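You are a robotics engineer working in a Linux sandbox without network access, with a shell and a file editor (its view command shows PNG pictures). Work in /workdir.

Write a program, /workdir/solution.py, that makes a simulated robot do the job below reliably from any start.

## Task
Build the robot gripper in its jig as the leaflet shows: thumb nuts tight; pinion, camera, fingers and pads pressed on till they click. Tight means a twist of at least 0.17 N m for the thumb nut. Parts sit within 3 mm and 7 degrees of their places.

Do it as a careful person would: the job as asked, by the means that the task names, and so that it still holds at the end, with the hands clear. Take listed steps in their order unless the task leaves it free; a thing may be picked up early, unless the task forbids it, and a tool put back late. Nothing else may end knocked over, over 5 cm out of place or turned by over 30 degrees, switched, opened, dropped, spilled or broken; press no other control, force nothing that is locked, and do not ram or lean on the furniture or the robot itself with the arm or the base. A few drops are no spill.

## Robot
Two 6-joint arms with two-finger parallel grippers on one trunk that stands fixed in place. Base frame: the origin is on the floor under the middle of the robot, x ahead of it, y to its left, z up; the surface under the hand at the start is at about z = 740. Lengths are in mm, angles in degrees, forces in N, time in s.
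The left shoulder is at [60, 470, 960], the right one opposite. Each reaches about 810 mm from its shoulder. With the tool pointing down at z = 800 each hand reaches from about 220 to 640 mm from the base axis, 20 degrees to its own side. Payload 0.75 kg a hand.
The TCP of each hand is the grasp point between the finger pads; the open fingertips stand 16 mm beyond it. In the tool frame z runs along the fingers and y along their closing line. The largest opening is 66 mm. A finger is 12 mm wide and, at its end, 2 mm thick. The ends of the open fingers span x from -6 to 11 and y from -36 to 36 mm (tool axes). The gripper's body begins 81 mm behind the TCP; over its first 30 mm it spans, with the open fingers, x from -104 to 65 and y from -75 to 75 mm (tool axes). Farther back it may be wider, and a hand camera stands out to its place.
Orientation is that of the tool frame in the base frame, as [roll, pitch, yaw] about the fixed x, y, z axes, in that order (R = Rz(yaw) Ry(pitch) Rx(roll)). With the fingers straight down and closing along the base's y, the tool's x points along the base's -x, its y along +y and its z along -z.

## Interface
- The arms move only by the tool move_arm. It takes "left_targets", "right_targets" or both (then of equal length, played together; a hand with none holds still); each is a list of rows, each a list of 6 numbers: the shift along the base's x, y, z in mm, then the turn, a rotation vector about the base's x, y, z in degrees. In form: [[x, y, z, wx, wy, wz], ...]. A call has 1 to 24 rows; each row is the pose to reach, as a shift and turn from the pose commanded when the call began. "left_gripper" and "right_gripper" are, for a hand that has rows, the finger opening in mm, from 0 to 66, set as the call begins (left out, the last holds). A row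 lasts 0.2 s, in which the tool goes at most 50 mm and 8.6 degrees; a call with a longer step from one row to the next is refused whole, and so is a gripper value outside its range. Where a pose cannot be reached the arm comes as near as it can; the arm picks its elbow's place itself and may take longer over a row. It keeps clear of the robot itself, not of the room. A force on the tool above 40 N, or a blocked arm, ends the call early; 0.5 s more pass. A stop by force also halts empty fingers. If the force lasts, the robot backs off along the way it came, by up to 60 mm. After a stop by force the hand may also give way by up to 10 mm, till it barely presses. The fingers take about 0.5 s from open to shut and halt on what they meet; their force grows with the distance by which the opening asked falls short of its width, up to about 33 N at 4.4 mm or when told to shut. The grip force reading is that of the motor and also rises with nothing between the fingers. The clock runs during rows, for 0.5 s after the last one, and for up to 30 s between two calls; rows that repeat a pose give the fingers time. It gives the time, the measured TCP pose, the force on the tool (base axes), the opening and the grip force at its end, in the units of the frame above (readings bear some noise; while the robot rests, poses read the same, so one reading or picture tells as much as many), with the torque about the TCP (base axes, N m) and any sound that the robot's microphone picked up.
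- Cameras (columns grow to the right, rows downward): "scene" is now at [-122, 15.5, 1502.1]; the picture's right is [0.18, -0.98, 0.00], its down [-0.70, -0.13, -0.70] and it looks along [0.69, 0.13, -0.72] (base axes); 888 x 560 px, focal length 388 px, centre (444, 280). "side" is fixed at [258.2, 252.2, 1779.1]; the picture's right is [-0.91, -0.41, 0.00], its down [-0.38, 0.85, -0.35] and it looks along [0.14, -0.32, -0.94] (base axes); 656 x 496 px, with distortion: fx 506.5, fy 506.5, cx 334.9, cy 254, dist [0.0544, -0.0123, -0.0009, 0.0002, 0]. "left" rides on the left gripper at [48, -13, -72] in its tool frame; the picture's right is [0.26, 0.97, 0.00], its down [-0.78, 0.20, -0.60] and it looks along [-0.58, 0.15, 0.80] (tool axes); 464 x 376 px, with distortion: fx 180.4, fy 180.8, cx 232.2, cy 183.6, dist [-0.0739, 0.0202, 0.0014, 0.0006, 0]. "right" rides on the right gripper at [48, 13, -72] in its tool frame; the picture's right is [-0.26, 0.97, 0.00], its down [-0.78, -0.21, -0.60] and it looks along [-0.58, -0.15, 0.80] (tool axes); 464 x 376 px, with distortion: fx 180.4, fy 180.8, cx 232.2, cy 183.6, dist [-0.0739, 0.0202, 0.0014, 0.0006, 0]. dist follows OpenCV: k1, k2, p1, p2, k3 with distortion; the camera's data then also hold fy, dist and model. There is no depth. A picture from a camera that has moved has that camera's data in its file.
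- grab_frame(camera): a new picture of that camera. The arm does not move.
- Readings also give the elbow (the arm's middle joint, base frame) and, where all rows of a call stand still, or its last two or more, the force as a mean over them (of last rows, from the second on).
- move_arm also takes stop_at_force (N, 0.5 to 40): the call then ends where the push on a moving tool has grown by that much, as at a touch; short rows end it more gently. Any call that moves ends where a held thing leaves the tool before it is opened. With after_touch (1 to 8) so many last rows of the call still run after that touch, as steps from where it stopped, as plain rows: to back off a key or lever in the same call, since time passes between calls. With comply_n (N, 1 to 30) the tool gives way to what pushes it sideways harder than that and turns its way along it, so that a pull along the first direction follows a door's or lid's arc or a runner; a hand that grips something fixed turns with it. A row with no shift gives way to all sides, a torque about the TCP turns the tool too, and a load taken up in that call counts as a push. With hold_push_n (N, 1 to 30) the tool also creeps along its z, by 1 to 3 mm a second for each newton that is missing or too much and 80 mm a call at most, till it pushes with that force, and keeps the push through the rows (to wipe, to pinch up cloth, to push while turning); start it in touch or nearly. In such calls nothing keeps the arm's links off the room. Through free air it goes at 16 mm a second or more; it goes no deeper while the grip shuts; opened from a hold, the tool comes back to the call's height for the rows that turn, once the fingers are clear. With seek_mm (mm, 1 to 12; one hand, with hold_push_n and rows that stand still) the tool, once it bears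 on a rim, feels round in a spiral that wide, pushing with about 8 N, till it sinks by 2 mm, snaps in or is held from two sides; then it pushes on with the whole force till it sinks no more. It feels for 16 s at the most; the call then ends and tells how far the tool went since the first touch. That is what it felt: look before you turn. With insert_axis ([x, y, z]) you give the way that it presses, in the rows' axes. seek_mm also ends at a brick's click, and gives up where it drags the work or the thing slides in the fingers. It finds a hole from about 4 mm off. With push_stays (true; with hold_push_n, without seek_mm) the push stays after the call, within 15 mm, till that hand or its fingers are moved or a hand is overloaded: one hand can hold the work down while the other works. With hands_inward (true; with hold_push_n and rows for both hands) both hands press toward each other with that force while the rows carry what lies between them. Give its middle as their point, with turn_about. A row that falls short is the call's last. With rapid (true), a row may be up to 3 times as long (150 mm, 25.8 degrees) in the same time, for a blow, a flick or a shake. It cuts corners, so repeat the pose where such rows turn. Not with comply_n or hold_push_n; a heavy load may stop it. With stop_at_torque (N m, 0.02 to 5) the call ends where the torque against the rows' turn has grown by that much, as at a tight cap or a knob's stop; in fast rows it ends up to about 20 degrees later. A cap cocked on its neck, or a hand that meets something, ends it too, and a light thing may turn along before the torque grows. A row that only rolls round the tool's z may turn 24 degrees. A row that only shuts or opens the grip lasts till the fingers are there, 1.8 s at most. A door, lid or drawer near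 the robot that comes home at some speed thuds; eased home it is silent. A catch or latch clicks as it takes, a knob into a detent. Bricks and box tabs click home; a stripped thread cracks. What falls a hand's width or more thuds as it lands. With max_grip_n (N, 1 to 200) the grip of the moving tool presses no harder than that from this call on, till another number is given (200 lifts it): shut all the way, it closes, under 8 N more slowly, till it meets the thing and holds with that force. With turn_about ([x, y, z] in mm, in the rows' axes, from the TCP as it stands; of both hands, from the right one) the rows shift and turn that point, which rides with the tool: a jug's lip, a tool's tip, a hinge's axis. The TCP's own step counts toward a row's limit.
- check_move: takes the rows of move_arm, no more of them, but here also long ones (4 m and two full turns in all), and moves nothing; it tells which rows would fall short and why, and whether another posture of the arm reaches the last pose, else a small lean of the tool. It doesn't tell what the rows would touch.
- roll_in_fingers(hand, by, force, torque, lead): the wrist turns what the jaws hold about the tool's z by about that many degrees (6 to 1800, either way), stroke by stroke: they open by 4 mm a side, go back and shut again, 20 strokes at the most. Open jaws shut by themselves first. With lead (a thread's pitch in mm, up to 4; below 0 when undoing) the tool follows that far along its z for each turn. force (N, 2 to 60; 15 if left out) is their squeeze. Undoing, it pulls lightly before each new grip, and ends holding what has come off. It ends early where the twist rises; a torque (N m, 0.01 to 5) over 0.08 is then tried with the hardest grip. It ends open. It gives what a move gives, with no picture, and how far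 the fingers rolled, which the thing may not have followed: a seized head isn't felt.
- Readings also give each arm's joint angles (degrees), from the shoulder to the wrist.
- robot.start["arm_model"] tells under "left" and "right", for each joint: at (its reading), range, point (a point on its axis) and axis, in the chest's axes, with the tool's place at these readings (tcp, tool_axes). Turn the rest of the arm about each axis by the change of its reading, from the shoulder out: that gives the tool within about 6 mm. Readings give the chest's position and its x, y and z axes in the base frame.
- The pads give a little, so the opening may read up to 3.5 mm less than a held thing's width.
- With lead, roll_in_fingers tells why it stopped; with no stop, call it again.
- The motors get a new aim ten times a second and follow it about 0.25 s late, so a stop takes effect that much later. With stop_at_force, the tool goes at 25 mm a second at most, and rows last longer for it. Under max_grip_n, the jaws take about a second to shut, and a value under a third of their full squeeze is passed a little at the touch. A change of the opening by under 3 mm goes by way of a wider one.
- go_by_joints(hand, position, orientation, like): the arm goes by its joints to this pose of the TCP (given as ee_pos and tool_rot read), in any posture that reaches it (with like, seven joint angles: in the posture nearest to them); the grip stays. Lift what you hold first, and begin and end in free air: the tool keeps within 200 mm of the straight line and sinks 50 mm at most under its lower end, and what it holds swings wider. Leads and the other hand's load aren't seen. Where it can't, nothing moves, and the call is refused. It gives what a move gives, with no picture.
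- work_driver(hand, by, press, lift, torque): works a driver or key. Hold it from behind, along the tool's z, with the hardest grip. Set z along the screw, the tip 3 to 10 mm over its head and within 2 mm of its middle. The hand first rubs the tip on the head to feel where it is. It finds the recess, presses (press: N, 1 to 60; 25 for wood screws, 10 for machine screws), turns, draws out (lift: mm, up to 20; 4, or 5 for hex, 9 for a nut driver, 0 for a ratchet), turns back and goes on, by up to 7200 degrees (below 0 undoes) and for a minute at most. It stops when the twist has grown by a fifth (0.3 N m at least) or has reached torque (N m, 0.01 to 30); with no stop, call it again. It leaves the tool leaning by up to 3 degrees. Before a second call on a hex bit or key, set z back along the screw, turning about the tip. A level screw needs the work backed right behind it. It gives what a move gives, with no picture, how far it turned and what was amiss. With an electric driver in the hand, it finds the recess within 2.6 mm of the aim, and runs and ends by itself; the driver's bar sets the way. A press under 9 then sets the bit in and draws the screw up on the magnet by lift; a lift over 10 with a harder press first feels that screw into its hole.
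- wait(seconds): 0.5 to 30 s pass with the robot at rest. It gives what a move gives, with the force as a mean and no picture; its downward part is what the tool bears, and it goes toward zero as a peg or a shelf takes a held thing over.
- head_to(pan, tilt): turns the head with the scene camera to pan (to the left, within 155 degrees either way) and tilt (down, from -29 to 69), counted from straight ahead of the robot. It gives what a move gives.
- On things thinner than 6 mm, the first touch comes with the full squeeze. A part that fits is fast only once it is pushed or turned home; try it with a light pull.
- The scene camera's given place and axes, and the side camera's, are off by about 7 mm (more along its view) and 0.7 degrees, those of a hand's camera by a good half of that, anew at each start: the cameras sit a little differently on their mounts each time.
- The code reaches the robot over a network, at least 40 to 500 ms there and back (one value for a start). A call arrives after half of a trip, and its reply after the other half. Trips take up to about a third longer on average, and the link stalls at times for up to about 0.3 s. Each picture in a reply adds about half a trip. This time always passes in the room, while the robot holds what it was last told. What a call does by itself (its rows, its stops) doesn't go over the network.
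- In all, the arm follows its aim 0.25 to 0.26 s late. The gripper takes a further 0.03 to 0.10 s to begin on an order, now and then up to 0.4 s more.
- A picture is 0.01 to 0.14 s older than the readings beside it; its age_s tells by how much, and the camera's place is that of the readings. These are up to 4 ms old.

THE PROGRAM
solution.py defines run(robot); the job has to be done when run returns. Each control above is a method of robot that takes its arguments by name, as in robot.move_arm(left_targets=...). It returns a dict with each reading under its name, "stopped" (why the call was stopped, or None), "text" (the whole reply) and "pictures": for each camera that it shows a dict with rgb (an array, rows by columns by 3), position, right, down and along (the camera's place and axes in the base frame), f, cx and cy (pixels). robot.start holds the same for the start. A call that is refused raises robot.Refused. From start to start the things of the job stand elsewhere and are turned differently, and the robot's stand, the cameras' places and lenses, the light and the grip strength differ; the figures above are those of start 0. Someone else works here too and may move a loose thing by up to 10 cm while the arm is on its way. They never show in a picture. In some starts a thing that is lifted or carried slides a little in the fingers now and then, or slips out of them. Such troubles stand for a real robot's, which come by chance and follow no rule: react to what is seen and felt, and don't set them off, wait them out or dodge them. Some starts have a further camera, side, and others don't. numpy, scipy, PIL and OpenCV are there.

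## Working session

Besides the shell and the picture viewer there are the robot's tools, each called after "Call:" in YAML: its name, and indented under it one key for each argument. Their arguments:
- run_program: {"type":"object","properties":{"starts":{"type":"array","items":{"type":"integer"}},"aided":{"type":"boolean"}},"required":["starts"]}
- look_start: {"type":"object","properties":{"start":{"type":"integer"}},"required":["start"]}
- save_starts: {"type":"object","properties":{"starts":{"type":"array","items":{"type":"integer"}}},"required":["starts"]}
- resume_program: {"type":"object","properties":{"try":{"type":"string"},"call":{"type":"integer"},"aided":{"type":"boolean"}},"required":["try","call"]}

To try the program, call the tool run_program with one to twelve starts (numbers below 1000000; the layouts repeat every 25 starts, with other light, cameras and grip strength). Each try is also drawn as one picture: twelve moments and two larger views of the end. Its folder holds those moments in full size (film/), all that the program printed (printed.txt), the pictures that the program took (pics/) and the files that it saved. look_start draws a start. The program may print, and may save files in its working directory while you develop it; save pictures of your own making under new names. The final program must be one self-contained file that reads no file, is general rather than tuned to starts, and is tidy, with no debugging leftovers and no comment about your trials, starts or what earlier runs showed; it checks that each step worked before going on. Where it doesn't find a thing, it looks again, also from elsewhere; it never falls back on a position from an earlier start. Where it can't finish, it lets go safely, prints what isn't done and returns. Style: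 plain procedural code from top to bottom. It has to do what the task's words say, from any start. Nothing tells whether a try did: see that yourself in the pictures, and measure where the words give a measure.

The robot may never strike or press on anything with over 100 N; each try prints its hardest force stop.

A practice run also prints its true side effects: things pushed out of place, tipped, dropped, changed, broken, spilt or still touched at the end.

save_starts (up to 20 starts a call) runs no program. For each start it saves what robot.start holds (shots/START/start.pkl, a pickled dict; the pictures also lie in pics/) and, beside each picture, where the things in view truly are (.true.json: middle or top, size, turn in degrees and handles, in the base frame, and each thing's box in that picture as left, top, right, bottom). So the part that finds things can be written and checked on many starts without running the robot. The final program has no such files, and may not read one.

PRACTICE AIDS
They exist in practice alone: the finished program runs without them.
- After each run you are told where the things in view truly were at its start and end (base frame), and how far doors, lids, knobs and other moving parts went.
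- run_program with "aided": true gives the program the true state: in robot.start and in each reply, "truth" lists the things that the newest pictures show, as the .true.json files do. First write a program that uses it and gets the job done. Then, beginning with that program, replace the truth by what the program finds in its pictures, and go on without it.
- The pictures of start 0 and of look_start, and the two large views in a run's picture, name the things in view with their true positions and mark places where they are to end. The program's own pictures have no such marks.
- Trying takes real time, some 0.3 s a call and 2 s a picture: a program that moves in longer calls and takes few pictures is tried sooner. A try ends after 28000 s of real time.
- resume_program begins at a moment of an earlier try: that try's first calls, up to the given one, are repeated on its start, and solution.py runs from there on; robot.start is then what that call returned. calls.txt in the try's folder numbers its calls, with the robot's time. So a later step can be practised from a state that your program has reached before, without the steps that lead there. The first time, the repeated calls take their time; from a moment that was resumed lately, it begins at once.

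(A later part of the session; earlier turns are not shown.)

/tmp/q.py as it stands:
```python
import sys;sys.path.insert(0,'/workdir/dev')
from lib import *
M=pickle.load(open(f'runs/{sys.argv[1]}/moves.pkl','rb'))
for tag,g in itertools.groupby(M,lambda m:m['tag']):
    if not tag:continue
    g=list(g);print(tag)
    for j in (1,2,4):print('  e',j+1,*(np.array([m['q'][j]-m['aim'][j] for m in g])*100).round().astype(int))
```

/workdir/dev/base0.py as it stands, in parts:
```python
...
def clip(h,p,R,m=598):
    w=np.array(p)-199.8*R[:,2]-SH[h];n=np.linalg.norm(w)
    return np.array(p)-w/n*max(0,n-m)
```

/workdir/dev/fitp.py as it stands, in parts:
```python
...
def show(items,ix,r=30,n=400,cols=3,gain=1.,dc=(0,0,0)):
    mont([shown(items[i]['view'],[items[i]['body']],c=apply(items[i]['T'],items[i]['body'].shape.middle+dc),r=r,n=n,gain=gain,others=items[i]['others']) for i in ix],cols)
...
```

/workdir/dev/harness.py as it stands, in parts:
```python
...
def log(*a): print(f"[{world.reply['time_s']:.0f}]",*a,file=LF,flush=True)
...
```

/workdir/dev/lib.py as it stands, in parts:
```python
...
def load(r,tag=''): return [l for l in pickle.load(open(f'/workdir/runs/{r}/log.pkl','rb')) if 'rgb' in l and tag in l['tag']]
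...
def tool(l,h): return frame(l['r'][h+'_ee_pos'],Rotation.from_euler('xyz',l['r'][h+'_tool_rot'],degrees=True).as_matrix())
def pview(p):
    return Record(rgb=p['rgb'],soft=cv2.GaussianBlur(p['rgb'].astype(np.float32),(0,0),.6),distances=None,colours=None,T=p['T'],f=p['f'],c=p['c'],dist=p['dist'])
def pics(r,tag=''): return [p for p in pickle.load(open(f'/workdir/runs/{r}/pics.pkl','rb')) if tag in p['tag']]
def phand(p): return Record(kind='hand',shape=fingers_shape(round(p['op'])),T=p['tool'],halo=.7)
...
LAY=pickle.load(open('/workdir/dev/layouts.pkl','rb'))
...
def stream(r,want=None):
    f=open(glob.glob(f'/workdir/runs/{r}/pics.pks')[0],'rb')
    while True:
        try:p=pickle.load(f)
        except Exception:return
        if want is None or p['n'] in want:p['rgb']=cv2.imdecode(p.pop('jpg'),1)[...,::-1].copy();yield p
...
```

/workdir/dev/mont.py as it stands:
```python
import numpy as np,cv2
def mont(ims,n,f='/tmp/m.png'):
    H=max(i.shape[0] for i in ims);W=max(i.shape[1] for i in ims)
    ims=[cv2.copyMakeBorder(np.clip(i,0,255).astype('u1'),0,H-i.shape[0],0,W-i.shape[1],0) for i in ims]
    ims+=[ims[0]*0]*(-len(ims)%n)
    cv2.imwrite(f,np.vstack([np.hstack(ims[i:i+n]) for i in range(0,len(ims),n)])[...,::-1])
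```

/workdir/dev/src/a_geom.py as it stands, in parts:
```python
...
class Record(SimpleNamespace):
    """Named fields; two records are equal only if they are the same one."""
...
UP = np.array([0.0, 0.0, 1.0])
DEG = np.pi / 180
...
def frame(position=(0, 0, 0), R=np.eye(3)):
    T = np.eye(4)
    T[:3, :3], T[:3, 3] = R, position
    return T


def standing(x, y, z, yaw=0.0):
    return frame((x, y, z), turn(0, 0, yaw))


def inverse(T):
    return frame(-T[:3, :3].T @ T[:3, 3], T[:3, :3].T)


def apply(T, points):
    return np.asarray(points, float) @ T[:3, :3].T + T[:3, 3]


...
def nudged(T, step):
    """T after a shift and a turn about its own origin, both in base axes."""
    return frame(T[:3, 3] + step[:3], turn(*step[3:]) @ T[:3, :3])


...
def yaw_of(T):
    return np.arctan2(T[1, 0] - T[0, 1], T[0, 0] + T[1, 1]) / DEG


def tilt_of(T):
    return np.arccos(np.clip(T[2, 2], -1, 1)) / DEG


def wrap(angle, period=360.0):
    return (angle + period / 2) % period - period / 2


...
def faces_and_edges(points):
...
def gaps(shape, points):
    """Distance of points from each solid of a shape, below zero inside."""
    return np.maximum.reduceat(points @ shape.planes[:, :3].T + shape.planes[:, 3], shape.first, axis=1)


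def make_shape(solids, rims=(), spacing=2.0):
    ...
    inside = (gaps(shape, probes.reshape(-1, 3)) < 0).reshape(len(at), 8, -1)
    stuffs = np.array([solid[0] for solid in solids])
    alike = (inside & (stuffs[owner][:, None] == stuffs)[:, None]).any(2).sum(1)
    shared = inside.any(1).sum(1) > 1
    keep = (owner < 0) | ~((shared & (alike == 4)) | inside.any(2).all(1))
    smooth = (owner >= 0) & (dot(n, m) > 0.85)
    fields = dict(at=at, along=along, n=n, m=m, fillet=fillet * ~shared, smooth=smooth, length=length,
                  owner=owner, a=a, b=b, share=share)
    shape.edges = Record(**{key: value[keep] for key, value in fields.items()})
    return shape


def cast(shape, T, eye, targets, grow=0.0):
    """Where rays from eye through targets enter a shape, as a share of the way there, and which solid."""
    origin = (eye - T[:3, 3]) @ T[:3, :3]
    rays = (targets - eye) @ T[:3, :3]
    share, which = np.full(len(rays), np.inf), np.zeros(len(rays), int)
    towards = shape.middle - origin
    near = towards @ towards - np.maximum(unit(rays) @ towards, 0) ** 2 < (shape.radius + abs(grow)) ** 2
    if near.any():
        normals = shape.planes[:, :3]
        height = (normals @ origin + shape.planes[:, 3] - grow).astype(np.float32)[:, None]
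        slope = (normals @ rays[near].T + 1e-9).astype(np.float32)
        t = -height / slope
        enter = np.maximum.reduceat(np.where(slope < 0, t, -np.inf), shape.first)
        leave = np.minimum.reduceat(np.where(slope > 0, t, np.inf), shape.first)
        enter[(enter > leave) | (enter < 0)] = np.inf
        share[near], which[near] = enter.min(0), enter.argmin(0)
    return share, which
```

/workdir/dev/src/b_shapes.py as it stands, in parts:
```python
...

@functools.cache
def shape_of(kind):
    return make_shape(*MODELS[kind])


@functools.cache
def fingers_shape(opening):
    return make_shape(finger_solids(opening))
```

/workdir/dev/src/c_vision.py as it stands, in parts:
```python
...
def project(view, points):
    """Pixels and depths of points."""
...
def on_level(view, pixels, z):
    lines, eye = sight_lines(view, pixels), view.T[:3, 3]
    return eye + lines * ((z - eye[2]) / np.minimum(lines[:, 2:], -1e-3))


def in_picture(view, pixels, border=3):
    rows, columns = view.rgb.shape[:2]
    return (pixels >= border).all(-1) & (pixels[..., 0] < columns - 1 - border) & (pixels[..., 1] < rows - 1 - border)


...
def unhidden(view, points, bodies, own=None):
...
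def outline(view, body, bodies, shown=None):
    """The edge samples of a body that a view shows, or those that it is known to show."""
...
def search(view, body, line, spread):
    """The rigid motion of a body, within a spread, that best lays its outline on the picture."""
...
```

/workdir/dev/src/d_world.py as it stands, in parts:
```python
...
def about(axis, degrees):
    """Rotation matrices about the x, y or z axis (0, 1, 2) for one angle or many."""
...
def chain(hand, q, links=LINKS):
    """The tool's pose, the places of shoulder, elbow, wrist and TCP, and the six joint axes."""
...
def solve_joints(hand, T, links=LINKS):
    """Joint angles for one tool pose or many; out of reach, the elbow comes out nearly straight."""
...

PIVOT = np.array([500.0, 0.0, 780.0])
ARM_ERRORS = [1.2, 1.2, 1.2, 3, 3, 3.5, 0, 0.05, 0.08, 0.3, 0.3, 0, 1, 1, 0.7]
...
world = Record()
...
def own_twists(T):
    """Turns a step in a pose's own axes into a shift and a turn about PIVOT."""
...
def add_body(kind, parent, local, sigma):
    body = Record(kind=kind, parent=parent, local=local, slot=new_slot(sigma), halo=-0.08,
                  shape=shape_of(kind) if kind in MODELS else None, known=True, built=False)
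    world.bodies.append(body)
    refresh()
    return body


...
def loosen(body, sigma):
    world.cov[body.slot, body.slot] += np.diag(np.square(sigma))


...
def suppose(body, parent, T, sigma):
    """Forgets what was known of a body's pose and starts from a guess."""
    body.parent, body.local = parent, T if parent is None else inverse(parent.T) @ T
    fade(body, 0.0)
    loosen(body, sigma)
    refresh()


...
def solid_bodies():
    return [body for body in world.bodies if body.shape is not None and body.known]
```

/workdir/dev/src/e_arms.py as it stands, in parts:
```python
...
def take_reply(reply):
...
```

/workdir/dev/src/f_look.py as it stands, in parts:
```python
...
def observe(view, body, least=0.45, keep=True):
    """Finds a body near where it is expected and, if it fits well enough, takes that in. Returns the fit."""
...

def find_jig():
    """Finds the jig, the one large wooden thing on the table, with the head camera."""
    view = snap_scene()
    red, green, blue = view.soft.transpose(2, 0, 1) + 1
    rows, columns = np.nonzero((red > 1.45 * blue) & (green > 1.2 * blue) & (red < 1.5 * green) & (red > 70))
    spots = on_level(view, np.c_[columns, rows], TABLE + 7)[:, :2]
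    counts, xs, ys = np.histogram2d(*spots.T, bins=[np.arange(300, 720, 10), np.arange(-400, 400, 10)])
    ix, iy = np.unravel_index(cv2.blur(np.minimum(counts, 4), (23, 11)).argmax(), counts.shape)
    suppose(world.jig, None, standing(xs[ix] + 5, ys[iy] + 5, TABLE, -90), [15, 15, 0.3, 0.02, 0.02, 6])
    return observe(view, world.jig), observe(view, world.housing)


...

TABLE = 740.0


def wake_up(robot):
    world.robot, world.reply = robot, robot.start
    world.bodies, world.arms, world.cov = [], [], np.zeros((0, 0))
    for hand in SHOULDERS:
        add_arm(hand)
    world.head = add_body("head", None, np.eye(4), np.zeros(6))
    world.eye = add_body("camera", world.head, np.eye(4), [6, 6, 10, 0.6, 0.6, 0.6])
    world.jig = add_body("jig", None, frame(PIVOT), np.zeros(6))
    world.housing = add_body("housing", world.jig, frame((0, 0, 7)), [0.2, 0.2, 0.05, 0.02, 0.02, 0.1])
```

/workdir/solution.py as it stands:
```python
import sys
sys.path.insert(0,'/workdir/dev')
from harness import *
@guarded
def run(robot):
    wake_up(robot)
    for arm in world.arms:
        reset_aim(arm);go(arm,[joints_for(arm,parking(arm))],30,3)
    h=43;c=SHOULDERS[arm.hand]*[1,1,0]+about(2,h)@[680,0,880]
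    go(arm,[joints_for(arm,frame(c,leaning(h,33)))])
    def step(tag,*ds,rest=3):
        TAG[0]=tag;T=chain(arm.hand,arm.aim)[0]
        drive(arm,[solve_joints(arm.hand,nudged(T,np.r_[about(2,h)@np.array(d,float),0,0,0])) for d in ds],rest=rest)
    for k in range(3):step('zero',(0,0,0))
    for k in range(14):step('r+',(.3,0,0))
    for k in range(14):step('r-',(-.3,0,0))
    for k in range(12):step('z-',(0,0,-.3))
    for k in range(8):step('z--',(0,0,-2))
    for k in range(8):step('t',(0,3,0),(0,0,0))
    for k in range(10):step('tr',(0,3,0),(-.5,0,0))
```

```bash
cd /workdir && sed 's/^\[[0-9]*\]//' runs/013_start3/log.txt | cut -c1-130
```

```text
 [ 48.02  35.98  80.72 -35.12  31.67  53.08]
 rollramp
    41 35 34 32 33 31 30 32 33 29 29 -26 4 4 3 6 4 -18 -40 -38 -38 21 21 2
    -65 -66 -70 -70 -65 -63 -68 -66 -66 -66 -66 -80 -85 -87 -88 -86 -83 -68 -69 -67 -67 -57 -58 -61
    -45 -46 -45 -38 -37 43 44 43 44 41 41 117 116 113 114 113 114 195 223 223 223 213 213 253
 rollramp-
    0 1 0 3 3 3 3 3 3 9 10 14 11 11 13 13 12 25 36 34 59 59 59 -8
    -58 -58 -58 -45 -45 -45 -45 -48 -48 -49 -49 -38 -47 -48 -57 -57 -57 -48 -45 -42 -49 -49 -55 -99
    254 254 233 214 214 214 214 163 163 160 160 114 103 104 103 103 103 36 26 27 -28 -28 -28 -9
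 q5ramp
    -10 63 63 64 64 33 35 30 22 21 15 11 2 2 2 1 2 1 1 1 1 1 13 58 58 1 1 1 1 1 33 32
    -99 -39 -38 -39 -40 -27 -20 11 14 12 12 16 49 49 49 51 51 49 49 50 49 49 71 31 31 -17 -17 -17 -17 -15 -17 -19
    -7 -87 -87 -87 -88 -15 -16 -27 -24 -27 -24 -16 -16 -16 -16 -6 -10 -9 -9 -9 -9 -9 -16 -59 -59 12 12 12 12 12 -47 -48
 zramp
    3 4 22 31 45 44 52 82 80 81 91 91 92 92 91 91 89 72 72 61 42 42 20 13
    -37 -57 -60 -60 -51 -50 -40 -18 -19 -17 -7 -6 -7 -5 -5 -5 -6 -4 -9 -29 -42 -48 -50 -60
    4 -13 -38 -47 -63 -63 -76 -109 -109 -106 -116 -116 -117 -117 -117 -118 -118 -96 -96 -86 -68 -68 -36 -27
 z3+roll.05
    22 2 21 20 41 21 21 21 32 21 32 22
    -60 -69 -68 -71 -67 -60 -60 -60 -62 -61 -63 -58
    -36 -17 -39 -38 -65 -37 -37 -37 -56 -37 -56 -38
 outback
    -2 11 24 23 2 13 32 11 2 -26 20 -8
    -71 -71 -70 -82 -76 -67 -66 -66 -57 -89 -78 -71
    43 24 -4 -16 -27 54 -37 4 -5 56 -8 -7
 roll,then zz
    10 9 0 10 -27 -37 22 33 -16 -38 23 55 -36 -40 30 -8
    -56 -38 -63 -34 -84 -87 -47 -25 -88 -79 -67 -38 -81 -78 -55 -66
    153 171 41 -9 223 233 -6 -24 214 234 -35 -73 246 253 -38 -6
 rapid
    -14 -36 -16 42 -46 42 -56 11 50 31 25 -18
    -57 -71 -77 -59 -60 -57 -88 -47 -80 -85 -79 -79
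    166 43 164 -48 226 -56 247 -6 140 -8 156 12
 comply
    -11 -19 23 1 12 -7 32 -8 32 21 33 4
    -63 -67 -67 -65 -66 -78 -77 -76 -79 -88 -67 -67
    209 64 155 3 173 34 124 55 141 -10 153 5
 about
    12 -5 24 -19 10 -18 -17 -8 11 2 -19 -18
    -65 -68 -66 -65 -67 -67 -68 -66 -66 -67 -78 -74
    193 24 126 65 173 34 222 73 182 33 191 43
 fine rows
    -40 -28 22 11 41 -19 -20 -28 23 -37
    -80 -95 -70 -68 -67 -76 -70 -77 -67 -80
    241 35 135 -17 112 23 212 36 174 44
```

```bash
cd /workdir && python3 - <<'E'
s=open('solution.py').read()
s=s[:s.index("    def step")]+'''    def step(tag,q):
        T=chain(arm.hand,q)[0];q0,a0=arm.q,arm.aim;t=world.reply['time_s']
        try:take_reply(robot.go_by_joints(hand=arm.hand,position=T[:3,3].tolist(),orientation=Rotation.from_matrix(T[:3,:3]).as_euler('xyz',degrees=True).tolist(),like=np.insert(q*JOINT_SIGNS[arm.hand],2,0).tolist()))
        except robot.Refused as e:log(tag,e);return
        arm.aim=q;MOVES.append(dict(h=arm.hand,q0=q0,a0=a0,aim=q,q=arm.q,tag=tag,dt=world.reply['time_s']-t))
    def sh(d):return solve_joints(arm.hand,nudged(chain(arm.hand,arm.aim)[0],np.r_[about(2,h)@np.array(d,float),0,0,0]))
    for k in range(3):step('zero',arm.aim)
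    log(world.reply['text'][:500],[m['dt'] for m in MOVES[-3:]])
    for k in range(10):step('r+',sh((.3,0,0)))
    for k in range(10):step('r-',sh((-.3,0,0)))
    for k in range(12):step('5+',arm.aim+[0,0,0,0,.06,0])
    for k in range(12):step('5-',arm.aim-[0,0,0,0,.06,0])
    for k in range(10):step('5alt',arm.aim+[0,0,0,0,2*(-1)**k,0])
    for k in range(8):step('big',arm.aim+np.array([3,-3,3,20,10,20])*(-1)**k)
    log([m['dt'] for m in MOVES[-10:]])
'''
open('solution.py','w').write(s)
E
sed -i 's/for j in (1,2,4)/for j in (0,1,2,3,4)/' /tmp/q.py
```

```text
(no output)
```

Call:
run_program:
  starts: [3]
  aided: true

```text
start 3: the program ran to its end; ended at 82 s after 70 calls; force stops 0; side effects: none; picture: runs/018_start3/film.png
truly, at the start (base frame, mm): servo motor middle [456.0, 165.0, 767.0], turned -108.0 degrees; motor controller middle [414.0, 297.0, 760.0], turned -72.0 degrees; battery pack middle [364.0, 380.0, 760.0], turned -89.0 degrees; guide deck middle [529.0, 329.0, 751.0], turned -79.0 degrees; slotted cover middle [637.0, 340.0, 748.0], turned -101.0 degrees; orange rack bar middle [393.0, -81.0, 757.0], turned -79.0 degrees; steel roller middle [466.0, -57.0, 745.0], turned -83.0 degrees; cover spacer middle [403.0, -252.0, 746.0], turned -50.0 degrees; blue rack bar middle [464.0, -223.0, 757.0], turned -86.0 degrees; steel roller middle [504.0, -155.0, 745.0], turned -77.0 degrees; cover spacer middle [516.0, -344.0, 746.0], turned -58.0 degrees; brass pinion middle [541.0, 471.0, 745.0], turned -97.0 degrees; thumb nut middle [604.0, -151.0, 751.0], turned -69.0 degrees; thumb nut middle [556.0, -211.0, 751.0], turned -91.0 degrees; palm camera middle [668.0, -85.0, 749.0], turned -94.0 degrees;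 orange finger middle [608.0, -279.0, 770.0], turned -87.0 degrees
truly, at the end (base frame, mm): servo motor middle [456.0, 165.0, 767.0], turned -108.0 degrees; motor controller middle [414.0, 297.0, 760.0], turned -72.0 degrees; battery pack middle [364.0, 380.0, 760.0], turned -89.0 degrees; guide deck middle [529.0, 329.0, 751.0], turned -79.0 degrees; slotted cover middle [637.0, 340.0, 748.0], turned -101.0 degrees; orange rack bar middle [393.0, -81.0, 757.0], turned -79.0 degrees; steel roller middle [466.0, -57.0, 745.0], turned -83.0 degrees; cover spacer middle [403.0, -252.0, 746.0], turned -50.0 degrees; blue rack bar middle [464.0, -223.0, 757.0], turned -86.0 degrees; steel roller middle [504.0, -155.0, 745.0], turned -77.0 degrees; cover spacer middle [516.0, -344.0, 746.0], turned -58.0 degrees; brass pinion middle [541.0, 471.0, 745.0], turned -97.0 degrees; thumb nut middle [604.0, -151.0, 751.0], turned -69.0 degrees; thumb nut middle [556.0, -211.0, 751.0], turned -91.0 degrees; palm camera middle [668.0, -85.0, 749.0], turned -94.0 degrees; orange finger middle [608.0, -279.0, 770.0], turned -87.0 degrees
```

```bash
cd /workdir && cat runs/018_start3/log.txt | cut -c1-600 | head; python3 /tmp/q.py 018_start3
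```

```text
[15] time_s: 14.8
left_ee_pos: [329.2, 400.4, 981.3]
left_tool_rot: [179.9, 10.2, 165.1]
left_force: [3.3, -1.6, 1.1]
left_ft_torque: [0.07, 0.19, 0.0]
left_opening: 30.0
left_grasp_force: 0.1
left_joint angles: [14.5, -19.7, 0.0, 126.0, 0.0, 63.5, -0.4]
left_elbow: [16.0, 481.0, 1262.9]
right_ee_pos: [556.8, -4.2, 879.9]
zero
  e 1 18 16 16
  e 2 51 53 56
  e 3 86 81 74
  e 4 -18 -19 -19
  e 5 6 6 8
r+
  e 1 15 14 14 15 14 15 14 13 12 11
  e 2 47 39 35 44 38 31 23 40 33 22
  e 3 93 107 123 94 107 124 138 109 124 142
  e 4 -13 -13 -13 -11 -11 -11 -11 -11 -7 -8
  e 5 -4 -10 -18 3 -4 -14 -20 -8 -14 -25
r-
  e 1 11 11 11 10 10 10 9 12 11 9
  e 2 36 50 63 75 88 100 111 121 129 143
  e 3 109 83 56 32 11 -7 -26 -17 -27 -3
  e 4 -8 -8 -8 -6 -6 -6 -7 -6 -6 -9
  e 5 -8 4 16 30 31 40 49 50 50 35
5+
  e 1 9 10 10 10 9 8 9 9 9 8 8 9
  e 2 143 141 139 138 137 132 134 133 136 133 133 136
  e 3 -1 34 42 44 46 45 36 33 26 32 32 43
  e 4 -9 -9 -9 -9 -9 -6 -6 -6 -6 -6 -6 -6
  e 5 29 6 -5 -9 -15 42 45 39 35 26 20 -7
5-
  e 1 9 8 7 7 7 7 6 5 5 5 4 6
  e 2 136 133 132 131 129 129 128 128 128 127 125 127
  e 3 47 53 56 54 53 50 43 42 42 42 43 41
  e 4 -6 -6 -1 -1 -1 -1 -1 -1 -1 -1 2 3
  e 5 -6 -3 2 8 31 37 47 43 49 55 60 64
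5alt
  e 1 5 4 6 5 4 5 4 6 3 5
  e 2 127 128 126 125 122 125 127 123 121 120
  e 3 64 57 49 46 44 38 34 44 42 46
  e 4 3 -11 -6 -1 3 12 12 3 -7 -1
  e 5 -22 19 -10 40 18 40 -32 37 7 49
big
  e 1 22 -23 25 -13 22 -18 24 -18
  e 2 236 65 242 40 238 32 231 54
  e 3 5 56 -2 106 15 124 20 73
  e 4 -75 52 -89 3 -57 21 -44 44
  e 5 -23 80 2 39 17 8 -36 46
```

```bash
cd /workdir
cat > /tmp/c.py <<'E'
import sys;sys.path.insert(0,'/workdir/dev')
from lib import *
NAMES={'servo motor':'servo','motor controller':'controller','battery pack':'battery','guide deck':'deck','slotted cover':'cover','orange rack bar':'orange rack','blue rack bar':'blue rack','steel roller':'roller','cover spacer':'spacer','brass pinion':'pinion','thumb nut':'thumb nut','palm camera':'palm camera','orange finger':'orange finger'}
A=[]
for r,n in(('016_start0',22),('016_start5',24),('016_start9',12)):
    p=[p for p in stream(r) if p['tag']=='survey'][{22:6,24:9,12:4}[n]];v=pview(p);L=np.log(v.soft+8)
    a=L[...,0]-L[...,2];ok=v.soft[...,1]>np.percentile(v.soft[...,1],45);a-=np.median(a[ok])
    A+=[p['rgb']];A+=[cv2.applyColorMap(np.clip(128+a*400,0,255).astype('u1'),cv2.COLORMAP_JET)[...,::-1]]
mont(A[::2]+A[1::2],3)
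E
python3 /tmp/c.py
```

```text
(no output)
```

View /tmp/m.png

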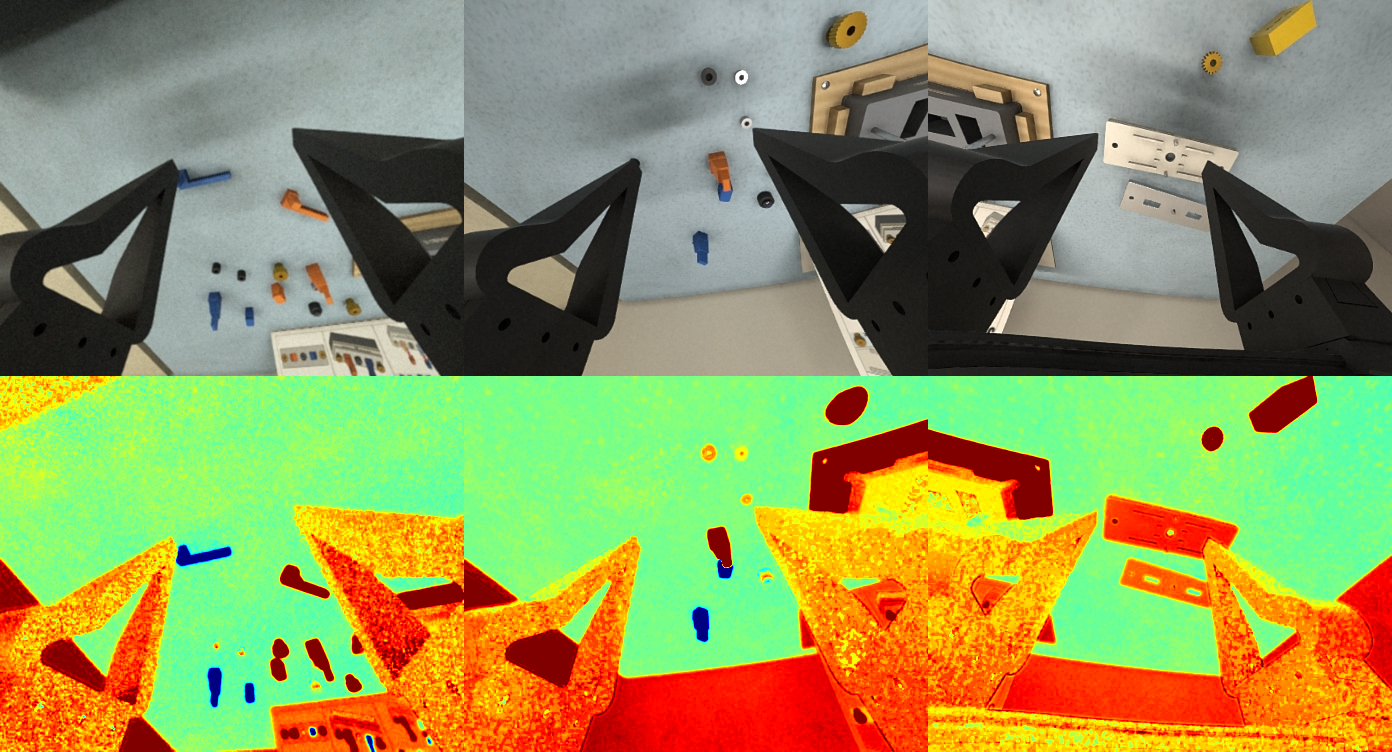

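```bash
cd /workdir && cat >> dev/lib.py <<'E'
NAMES={'servo motor':'servo','motor controller':'controller','battery pack':'battery','guide deck':'deck','slotted cover':'cover','orange rack bar':'orange rack','blue rack bar':'blue rack','steel roller':'roller','cover spacer':'spacer','brass pinion':'pinion','thumb nut':'thumb nut','palm camera':'palm camera','orange finger':'orange finger'}
def true_parts(s):
    return [(k,standing(*t['centre'][:2],740,t['yaw'])@frame((28,-5,0) if 'rack' in k else (0,0,0))) for n,k in NAMES.items() for j,t in LAY[n] if j==s%25]
E
cat > /tmp/c.py <<'E'
import sys;sys.path.insert(0,'/workdir/dev')
from lib import *
import collections
S=collections.defaultdict(list)
for r in('014_start1','014_start7','014_start12','016_start0','016_start5','016_start9','016_start13','016_start18','015_start2'):
    s=int(r.split('start')[1]);B=[Record(kind=k,T=T,shape=shape_of(k),halo=3) for k,T in true_parts(s)];ref=collections.defaultdict(list)
    for p in (pics(r)[5::2] if r[2]=='4' else stream(r)):
        if p['tag'] in('','scene'):continue
        v=pview(p);u=np.mgrid[5:460:12,5:372:12].reshape(2,-1).T;X=on_level(v,u,740);ok=(X[:,0]>250)&(X[:,0]<720)&(abs(X[:,1])<520);ok[ok]=unhidden(v,X[ok],[phand(p)]+B)
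        ok&=~((abs(X[:,0]-560)<110)&(abs(X[:,1])<190))
        if ok.sum()<30:continue
        L=np.log(v.soft+8);F=np.dstack([L[...,0]-L[...,1],L[...,1]-L[...,2],L[...,1]]);t=np.median(F[u[ok,1],u[ok,0]],0);ref[p['cam']].append(t)
        for b in B:
            if np.linalg.norm(b.T[:3,3]-v.T[:3,3])>260:continue
            l=outline(v,b,[b,phand(p)])
            if len(l.index)<25:continue
            T=search(v,b,l,own_twists(b.T)*[3,3,1,.1,.1,1.5])@b.T
            Q=apply(T,RANDOM.uniform(b.shape.corners.min(0),b.shape.corners.max(0),(300,3)));sh,wh=cast(b.shape,T,v.T[:3,3],Q,-1);uu=project(v,Q)[0]
            ok=np.isfinite(sh)&in_picture(v,uu)&unhidden(v,Q,[phand(p)]+[o for o in B if o is not b])
            H=apply(inverse(T),v.T[:3,3]+(Q-v.T[:3,3])*np.minimum(sh,9)[:,None]);st=np.array([x[0] for x in b.shape.solids])[wh]
            for k in set(st):
                top=H[:,2]>{'cover':5.9,'deck':10.4}.get(b.kind,b.shape.corners[:,2].max()-1.1)
                for nm,m in(((k,b.kind,'top'),top),((k,b.kind,'side'),~top)) if k in('steel','black','white','brass') else (((k,),top|True),):
                    m=m&ok&(st==k)
                    if m.sum()>15:S[nm].append(np.median(F[uu[m,1].round().astype(int),uu[m,0].round().astype(int)],0)-t)
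    print(r,*[(np.mean(x,0)[:2],np.std(x,0)[:2]) for x in ref.values()])
for k in sorted(S):print(k,len(S[k]),*np.percentile(S[k],[4,50,96],axis=0).T)
E
python3 /tmp/c.py | sed 's/array//g; s/, dtype=float32//g; s/  */ /g'
```

```text
014_start1 (([-0.05, 0.02]), ([0., 0.])) (([-0.1 , 0.02]), ([0., 0.]))
014_start7 (([-0.09, -0.01]), ([0., 0.])) (([-0.05, -0. ]), ([0., 0.]))
014_start12 (([-0.06, -0. ]), ([0., 0.])) (([-0.09, -0.03]), ([0., 0.]))
016_start0 (([-0.1 , 0.01]), ([0., 0.])) (([-0.08, 0.01]), ([0., 0.]))
016_start5 (([-0.01, 0.03]), ([0., 0.])) (([-0.07, -0.01]), ([0., 0.]))
016_start9 (([-0.04, 0.01]), ([0., 0.])) (([-0.06, 0.01]), ([0., 0.]))
016_start13 (([-0.04, -0.02]), ([0., 0.])) (([-0.07, -0.02]), ([0. , 0.01]))
016_start18 (([-0.06, 0.02]), ([0., 0.])) (([-0.1 , 0.01]), ([0., 0.]))
015_start2 (([-0.12, -0.05]), ([0., 0.])) (([-0.05, -0.02]), ([0., 0.]))
(np.str_('black'), 'palm camera', 'side') 29 [0.03 0.07 0.1 ] [0.01 0.03 0.05] [-1.52 -1.29 -0.94]
(np.str_('black'), 'palm camera', 'top') 29 [0.03 0.06 0.08] [-0.17 -0.08 -0.03] [-1.22 -1.02 -0.78]
(np.str_('black'), 'servo', 'side') 41 [0.07 0.09 0.11] [0.03 0.05 0.07] [-1.46 -1.09 -0.77]
(np.str_('black'), 'spacer', 'side') 83 [-0.01 0.02 0.07] [-0.01 0.02 0.04] [-1.74 -1.41 -0.79]
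(np.str_('black'), 'spacer', 'top') 83 [0.07 0.09 0.1 ] [0.03 0.05 0.06] [-1.26 -1.05 -0.7 ]
(np.str_('blue'),) 42 [-0.37 -0.28 -0.17] [-0.45 -0.4 -0.33] [-1.26 -0.76 -0.45]
(np.str_('brass'), 'pinion', 'side') 29 [0.18 0.27 0.32] [0.45 0.77 1.03] [-1.28 -0.9 -0.22]
(np.str_('brass'), 'pinion', 'top') 30 [0.24 0.33 0.37] [0.74 0.97 1.08] [-0.86 -0.31 0.19]
(np.str_('brass'), 'thumb nut', 'side') 50 [0.22 0.25 0.27] [0.62 0.89 0.99] [-0.83 -0.61 -0.41]
(np.str_('brass'), 'thumb nut', 'top') 53 [0.28 0.35 0.37] [0.77 1.04 1.13] [-0.62 -0.41 0.14]
(np.str_('green'),) 42 [-0.48 -0.37 -0.25] [0.27 0.35 0.45] [-1.06 -0.66 -0.26]
(np.str_('orange'),) 94 [0.56 0.63 0.68] [0.47 0.65 0.78] [-0.96 -0.66 -0.26]
(np.str_('red'),) 40 [0.11 0.65 1.1 ] [0.02 0.09 0.17] [-1.62 -1.28 -0.76]
(np.str_('steel'), 'cover', 'top') 22 [0.09 0.11 0.12] [0.05 0.09 0.1 ] [-0.18 0.06 0.19]
(np.str_('steel'), 'roller', 'side') 84 [-0.02 -0. 0.07] [-0.01 0. 0.03] [-0.58 -0.33 0.22]
(np.str_('steel'), 'roller', 'top') 85 [0.01 0.08 0.1 ] [-0. 0.06 0.09] [-0.6 -0.19 0.27]
(np.str_('white'), 'deck', 'top') 54 [0.06 0.11 0.12] [0.1 0.11 0.13] [-0.11 0.22 0.4 ]
(np.str_('yellow'),) 36 [0.19 0.23 0.27] [0.81 0.99 1.16] [-0.69 -0.47 0.12]
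```

```bash
cd /workdir && python3 - <<'E'
s=open('dev/src/b_shapes.py').read()
s=s.replace('''@functools.cache
def shape_of''','''# The turn about its upright axis after which a part is the same again; 0 for round parts.
SYMMETRY = {"pinion": 0, "roller": 0, "spacer": 0, "palm camera": 0, "thumb nut": 0, "battery": 180, "controller": 180,
            "deck": 180, "cover": 180, "blue pad": 180, "orange pad": 180}


@functools.cache
def shape_of''')
s=s.rstrip()+'''


@functools.cache
def rests_of(kind):
    """The poses in which a part can rest with its middle over the origin, upright first."""
    shape = shape_of(kind)
    hulls = [ConvexHull(solid[1]) for solid in shape.solids]
    centre = np.average([hull.points.mean(0) for hull in hulls], 0, [hull.volume for hull in hulls])
    planes = faces_and_edges(shape.corners)[0]
    feet = centre - (planes @ np.r_[centre, 1])[:, None] * planes[:, :3]
    downs = planes[(np.c_[feet, np.ones(len(feet))] @ planes.T).max(1) < 1e-3, :3]
    if SYMMETRY.get(kind) == 0:
        downs = [-UP, np.array([1.0, 0, 0])] + [UP] * (len(shape.solids) > 1)
    elif kind in SYMMETRY:
        downs = downs[downs @ [1, 0.1, 0] > -0.01]
    rests = []
    for down in sorted(downs, key=lambda d: d[2]):
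        R = Rotation.align_vectors([-UP], [down])[0].as_matrix()
        heights = shape.corners @ R[2]
        foot = shape.corners[heights < heights.min() + 0.3]
        if SYMMETRY.get(kind) == 0 or np.linalg.svd(foot - foot.mean(0))[1][1] > 4:
            rests.append(frame((*-(R @ shape.middle)[:2], -heights.min()), R))
    return rests


'''
open('dev/src/b_shapes.py','w').write(s)
s=open('dev/src/c_vision.py').read()
s=s.replace("distances=None,\n","distances=None, colours=None,\n")
open('dev/src/c_vision.py','w').write(s)
s=open('dev/src/f_look.py').read()
a=s.index('def find_jig');open('/tmp/tail.txt','w').write(s[a:]);s=s[:a]
open('dev/src/f_look.py','w').write(s)
s=open('dev/src/d_world.py').read()
s=s.replace("PIVOT = np","TABLE = 740.0\nPIVOT = np")
open('dev/src/d_world.py','w').write(s)
t=open('/tmp/tail.txt').read().replace("TABLE = 740.0\n\n\n","")
open('dev/src/j_main.py','w').write(t)
E
cat > dev/src/g_find.py <<'E'
# ---------------------------------------------------------------- finding parts by colour and shape

def tints(view):
    """Each pixel's red against green and green against blue, and its brightness, as logarithms."""
    red, green, blue = np.log(view.soft + 8).transpose(2, 0, 1)
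    return np.dstack([red - green, green - blue]), green


def table_tint(view):
    pixels = np.mgrid[5:view.rgb.shape[1]:8, 5:view.rgb.shape[0]:8].reshape(2, -1).T
    spots = on_level(view, pixels, TABLE)
    shown = on_table(spots, 50) & unhidden(view, spots, [arm.tool for arm in world.arms])
    return np.median(tints(view)[0][pixels[shown, 1], pixels[shown, 0]], 0)


def on_table(points, margin=0.0):
    """Whether points lie over the part of the table that is in front of the leaflet."""
    ahead, aside, _ = (points - world.jig.T[:3, 3]).T
    return (ahead > margin - 330) & (ahead < np.where(abs(aside) > 300, 300, 190) - margin) & (abs(aside) < 610 - margin)


def colours(view):
    """For each stuff, the pixels that may show it."""
    if view.colours is None:
        tint, light = tints(view)
        u, w = (tint - view.camera.tint).transpose(2, 0, 1)
        hue, strength = np.arctan2(w, u) / DEG, np.hypot(u, w)
        warmth = cv2.GaussianBlur(u + w, (0, 0), 0.9)
        table = ((abs(warmth) < 0.05) & (strength < 0.15)) * np.exp(light - 5) + 1e-4
        dark = light < cv2.blur(light * table, (51, 51)) / cv2.blur(table, (51, 51)) - 0.52
        found = {name: (hue > low) & (hue < high) & (strength > least) for name, low, high, least in (
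            ("red", -15, 24, 0.33), ("orange", 24, 58, 0.38), ("brass", 60, 100, 0.36),
            ("green", 105, 175, 0.2), ("blue", -165, -100, 0.2))}
        vivid = cv2.dilate((strength > 0.33).astype(np.uint8), np.ones((5, 5))) > 0
        pale = (warmth > 0.065) & ~vivid & ~dark
        view.colours = dict(found, yellow=found["brass"], black=dark & (strength < 0.3) & ~found["green"], white=pale, steel=pale)
    return view.colours


def stuffs_of(kind):
    return {solid[0] for solid in shape_of(kind).solids}


def colour_mask(view, kind):
    return np.any([colours(view)[stuff] for stuff in stuffs_of(kind)], 0).astype(np.uint8)


def paint(view, shape, T, canvas=None, corner=(0, 0)):
    """Fills the pixels that a shape covers."""
    canvas = np.zeros(view.rgb.shape[:2], np.uint8) if canvas is None else canvas
    pixels = np.rint((project(view, apply(T, shape.probes))[0] - corner) * 8).astype(np.int32)
    for members in shape.members:
        cv2.fillConvexPoly(canvas, cv2.convexHull(pixels[members]), 1, cv2.LINE_8, 3)
    return canvas


def grown(mask, pixels):
    return cv2.dilate(mask, cv2.getStructuringElement(cv2.MORPH_ELLIPSE, (2 * pixels + 1,) * 2))


def keep_view(view):
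    """Ties a picture to the camera's present pose, and notes which pixels the robot hides."""
    covered = None
    for body in solid_bodies():
        if body.shape.solids[0][0] == "robot" and body.parent is not view.camera.parent:
            if project(view, apply(body.T, body.shape.middle))[1] > 20:
                covered = paint(view, body.shape, body.T, covered)
    view.open = 1 - grown(covered, 3)
    view.camera = Record(T=view.T, J=0, parent=world.table, tint=view.camera.tint)
    return view


def overlap(view, kind, T):
    """How well a part at a pose fills a patch of its colour, from 0 to 1, and how many of its pixels show."""
    shape = shape_of(kind)
    pixels, depth = project(view, apply(T, shape.corners))
    if in_picture(view, pixels).mean() < 0.6 or depth.min() < 20:
        return 0.0, 0
    (left, top), (right, bottom) = np.maximum(pixels.min(0) - 6, 0).astype(int), (pixels.max(0) + 7).astype(int)
    window = np.s_[top:bottom, left:right]
    mask, shown = colour_mask(view, kind)[window], view.open[window]
    whole = paint(view, shape, T, np.zeros_like(mask), (left, top))
    inside, around = whole & shown, (grown(whole, 3) - grown(whole, 1)) & shown
    if inside.sum() < 0.6 * whole.sum() or not around.any():
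        return 0.0, 0
    return mask[inside > 0].mean() * (1 - mask[around > 0].mean()), inside.sum()


def floor_under(view, pixel):
    """The height of the table or of the work where a pixel looks."""
    eye, spot = view.T[:3, 3], on_level(view, pixel, TABLE)
    share = min(cast(body.shape, body.T, eye, spot)[0][0] for body in solid_bodies() if body.built)
    return eye[2] + min(share, 1) * (TABLE - eye[2])


def guesses_in(view, kind, rests):
    """Poses at which a part would cover one of the patches of its colour."""
    shape, mask = shape_of(kind), colour_mask(view, kind) & view.open
    _, _, stats, centres = cv2.connectedComponentsWithStats(cv2.morphologyEx(mask, cv2.MORPH_CLOSE, np.ones((2, 2))))
    for area, centre, rest in ((a, c, r) for a, c in zip(stats[1:, 4], centres[1:] - 0.5) if a > 20 for r in rests):
        floor = floor_under(view, centre)
        level = floor + apply(rest, shape.middle)[2]
        spot = on_level(view, centre, level)[0]
        if not on_table(spot) or np.linalg.norm(spot - view.T[:3, 3]) > 420:
            continue
        if not 0.2 < area / (paint(view, shape, standing(*spot[:2], floor) @ rest).sum() + 1) < 2.5:
            continue
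        tried = []
        for yaw in range(0, max(SYMMETRY.get(kind, 360), 1) if abs(rest[2, 2]) > 0.99 else 360, 15):
            T = standing(*spot[:2], floor, yaw) @ rest
            for _ in range(2):
                moments = cv2.moments(paint(view, shape, T) & view.open, True)
                if moments["m00"]:
                    T[:3, 3] += spot - on_level(view, np.array([moments["m10"], moments["m01"]]) / moments["m00"], level)[0]
            tried.append((overlap(view, kind, T)[0], T))
        scores = np.array([score for score, _ in tried])
        peaks = (scores >= np.roll(scores, 1)) & (scores >= np.roll(scores, -1)) & (scores > max(scores.max() - 0.1, 0.25))
        yield from sorted(itertools.compress(tried, peaks), key=lambda guess: -guess[0])[:4]


def apart(kind, A, B):
    """The distance and the angle between two poses of a part, leaving out turns that make no difference."""
    period, middle = SYMMETRY.get(kind, 360), shape_of(kind).middle
    between = inverse(A) @ B
    return np.linalg.norm(apply(between, middle) - middle), np.hypot(tilt_of(between), period and wrap(yaw_of(between), period))


def try_guess(views, part, T):
    """Fits a part to the pictures that show it best, from a guess; gives a score from 0 to 1."""
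    views = sorted((view for view in views if overlap(view, part.kind, T)[1]), key=lambda view: -overlap(view, part.kind, T)[1])[:4]
    up = abs(T[2, :3])
    suppose(part, world.table, T, np.r_[2.5 - 1.8 * up, (0.3 if up[2] > 0.99 else 3) + 5 * up])
    fits = []
    for view in views:
        fits.append(observe(view, part, 0.25) or 0.0)
        loosen(part, [0.7, 0.7, 0.3, 0.1, 0.1, 0.5])
    scores, weights = np.array([overlap(view, part.kind, part.T) for view in views]).reshape(-1, 2).T
    weights = np.sqrt(weights)
    return (scores + fits) @ weights / (2 * weights.sum() + 0.3 * weights.max(initial=1))


def identify(views, parts, fallen=False):
    """Looks for parts in kept pictures, and marks those that it finds as known."""
    found = []
    for part in parts:
        part.known = False
    for kind, part in {part.kind: part for part in parts}.items():
        rests, tried = rests_of(kind)[:None if fallen else 1], []
        for _, T in sorted((guess for view in views for guess in guesses_in(view, kind, rests)), key=lambda guess: -guess[0]):
            fresh = all(np.any(np.array(apart(kind, T, old)) > [8, 20]) for old in tried)
            if fresh and len(tried) < (40 if fallen else 14) and has_room(part, T):
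                tried.append(T)
                found.append((try_guess(views, part, T) - 0.03 * (T[2, 2] < 0.9), kind, part.T))
    for score, kind, T in sorted(found, key=lambda item: -item[0]):
        part = next((part for part in parts if part.kind == kind and not part.known), None)
        if part and score > (0.4 if kind == "roller" else 0.55) and has_room(part, T):
            part.known, part.score = True, score
            suppose(part, world.table, T, [1.5, 1.5, 0.5, 0.2, 0.2, 2])
    return found


def has_room(part, T):
    others = [body for body in solid_bodies() if body is not part and body.shape.solids[0][0] != "robot"]
    return clearance(part.shape, T, others, 0) > -2.5 and not any(
        gaps(body.shape, apply(inverse(body.T) @ T, [part.shape.middle])).min() < 0 for body in others)


E
python3 - <<'E'
s=open('/workdir/dev/src/a_geom.py').read()
s=s.replace('''for key, value in fields.items()})
    return shape
''','''for key, value in fields.items()})

    # Probes are the points by which a shape is painted and tested for room.
    spread = (owner >= 0) & (np.linalg.norm(corners[b] - corners[a], axis=1) > 6) & (np.arange(len(at)) % 2 == 0)
    shape.probes = np.vstack([solid[1] for solid in solids] + [at[spread]])
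    owners = np.r_[np.repeat(np.arange(len(solids)), [len(solid[1]) for solid in solids]), owner[spread]]
    shape.members = [np.flatnonzero(owners == number) for number in range(len(solids))]
    return shape


def least_gap(shape, points, cap):
    points = points[(abs(points - shape.middle) < shape.corners.max(0) - shape.middle + cap).all(1)]
    return min(gaps(shape, points).min(), cap) if len(points) else cap


def clearance(shape, T, bodies, cap):
    """The least gap between a shape at a pose and some bodies, but no more than cap."""
    gap, middle = cap, apply(T, shape.middle)
    for body in bodies:
        if np.linalg.norm(apply(body.T, body.shape.middle) - middle) < shape.radius + body.shape.radius + cap:
            between = inverse(body.T) @ T
            gap = min(gap, least_gap(body.shape, apply(between, shape.probes), cap),
                      least_gap(shape, apply(inverse(between), body.shape.probes), cap))
    return gap
''')
open('/workdir/dev/src/a_geom.py','w').write(s)
s=open('/workdir/dev/src/j_main.py').read()
s=s.replace('''    world.jig = add_body("jig", None, frame(PIVOT), np.zeros(6))
''','''    world.table = add_body("table", None, np.eye(4), np.zeros(6))
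    world.jig = add_body("jig", None, frame(PIVOT), np.zeros(6))
''').rstrip()+'''
    world.jig.built = world.housing.built = True
    world.parts = [add_body(kind, world.table, frame(PIVOT), np.zeros(6)) for kind in KINDS]
    for part in world.parts:
        part.known = False


KINDS = ["battery", "controller", "servo", "deck", "pinion", "blue rack", "orange rack", "spacer", "spacer", "roller", "roller", "cover", "palm camera", "thumb nut", "thumb nut", "blue finger", "orange finger", "blue pad", "orange pad"]
'''
open('/workdir/dev/src/j_main.py','w').write(s)
E
cat > dev/t_find.py <<'E'
import sys,time;sys.path.insert(0,'/workdir/dev')
from lib import *
def offline(r,tags=('survey',)):
    s=int(r.split('start')[1]);wake_up(Record(start=pickle.load(open(f'/workdir/shots/{s%25}/start.pkl','rb'))))
    P=list(stream(r));suppose(world.jig,None,[T for k,T,o in P[-1]['bodies'] if k=='jig'][0],np.zeros(6));V=[];tint={}
    for p in P:
        if p['tag'] not in tags:continue
        v=pview(p);v.T=world.jig.T@inverse([T for k,T,o in p['bodies'] if k=='jig'][0])@v.T
        if p['cam'] not in tint:tint[p['cam']]=np.median(tints(v)[0][20:120].reshape(-1,2),0)
        v.camera=Record(T=v.T,J=0,parent=world.table,tint=tint[p['cam']]);v.open=1-grown(paint(pview(p),phand(p).shape,p['tool']),3);V.append(v)
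    for a in world.arms:a.tool.known=a.palm.known=False
    return s,V
if __name__=='__main__':
  for r in sys.argv[1:]:
    s,V=offline(r);t=time.time();F=identify(V,world.parts);TP=true_parts(s);o=[]
    for p in world.parts:
        if not p.known:o.append(f'{p.kind}:MISSING({max([f[0] for f in F if f[1]==p.kind and has_room(p,f[2])],default=0):.2f})');continue
        e=min([apart(p.kind,p.T,T) for k,T in TP if k==p.kind],default=(0,0))
        rival=max([f[0] for f in F if (f[1]==p.kind and all(np.any(np.array(apart(p.kind,f[2],q.T))>[6,15]) for q in world.parts if q.kind==p.kind)) or (f[1]!=p.kind and np.linalg.norm(f[2][:3,3]-p.T[:3,3])<15)],default=0)
        o.append(f"{p.kind.split()[-1][:4]} {p.score*100:.0f}/{rival*100:.0f}"+(f' WRONG{np.round(e)}' if e[0]>12 or e[1]>6 or 'fing' in p.kind and abs(yaw_of(p.T)+90)>45 else ''))
    print(r,round(time.time()-t),'s',', '.join(o))
    pickle.dump((world.jig.T,[(p.kind,p.T,p.known) for p in world.parts]),open(f'/workdir/dev/world{s%25}.pkl','wb'))
E
python3 dev/t_find.py 016_start0 016_start5 016_start9 & python3 dev/t_find.py 016_start13 016_start18 015_start2; wait
```

```text
016_start0 12 s batt 81/54, cont 81/28, serv 66/61, deck 77/51, pini 75/49, rack 70/48, rack 76/44, spac 79/53, spac 75/53, roll 45/0, roller:MISSING(0.33), cove 74/51, came 75/46, nut 79/49, thumb nut:MISSING(0.00), fing 73/60, fing 74/64, pad 83/57, pad 82/64
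016_start5 11 s batt 81/55, cont 73/28, servo:MISSING(0.37), deck 82/64, pini 80/47 WRONG[13.  0.], blue rack:MISSING(0.32), rack 71/62, spac 85/52, spac 79/52 WRONG[12.  0.], roll 57/28, roll 56/28, cove 74/64 WRONG[12.  1.], came 75/59 WRONG[13.  0.], nut 79/44, nut 77/47 WRONG[12.  0.], fing 73/66 WRONG[0 0], fing 78/60, pad 64/54, orange pad:MISSING(0.00)
016_start9 10 s batt 85/55, cont 77/0, serv 74/69, deck 77/56, pini 79/45, rack 81/44, rack 81/56, spac 83/54, spac 79/54, roll 58/26, roll 49/0, cove 77/56, came 77/54, nut 79/45, thumb nut:MISSING(0.00), fing 73/55, fing 75/55, pad 80/44, pad 81/56
016_start13 13 s batt 84/56, cont 78/39, serv 72/66, deck 77/64, pini 70/34, rack 64/58, rack 69/48, spac 85/53, spacer:MISSING(0.53), roll 57/28, roll 44/28, cove 76/64, palm camera:MISSING(0.47), nut 82/34, nut 78/34, fing 76/59, fing 74/52, pad 72/65, pad 83/61
016_start18 13 s batt 75/57, cont 73/19, serv 64/59, deck 75/70, pini 69/54, rack 78/40, rack 81/44, spac 83/62, spac 81/62, roll 63/35, roll 53/35, cove 74/70, came 78/52, nut 78/50, nut 76/54, fing 75/54, fing 75/66, pad 72/72, pad 82/58
015_start2 11 s batt 79/52, cont 73/0, serv 69/66, deck 78/57, pini 72/55, rack 77/40, rack 80/42, spac 74/54, spac 68/54, roll 56/0, roll 52/0, cove 70/57, came 70/54, nut 74/55, thumb nut:MISSING(0.00), fing 61/42, fing 70/51, pad 82/40, pad 83/51/workdir/dev/src/g_find.py:130: RuntimeWarning: overflow encountered in scalar negative
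  views = sorted((view for view in views if overlap(view, part.kind, T)[1]), key=lambda view: -overlap(view, part.kind, T)[1])[:4]
/workdir/dev/src/g_find.py:130: RuntimeWarning: overflow encountered in scalar negative
  views = sorted((view for view in views if overlap(view, part.kind, T)[1]), key=lambda view: -overlap(view, part.kind, T)[1])[:4]
```

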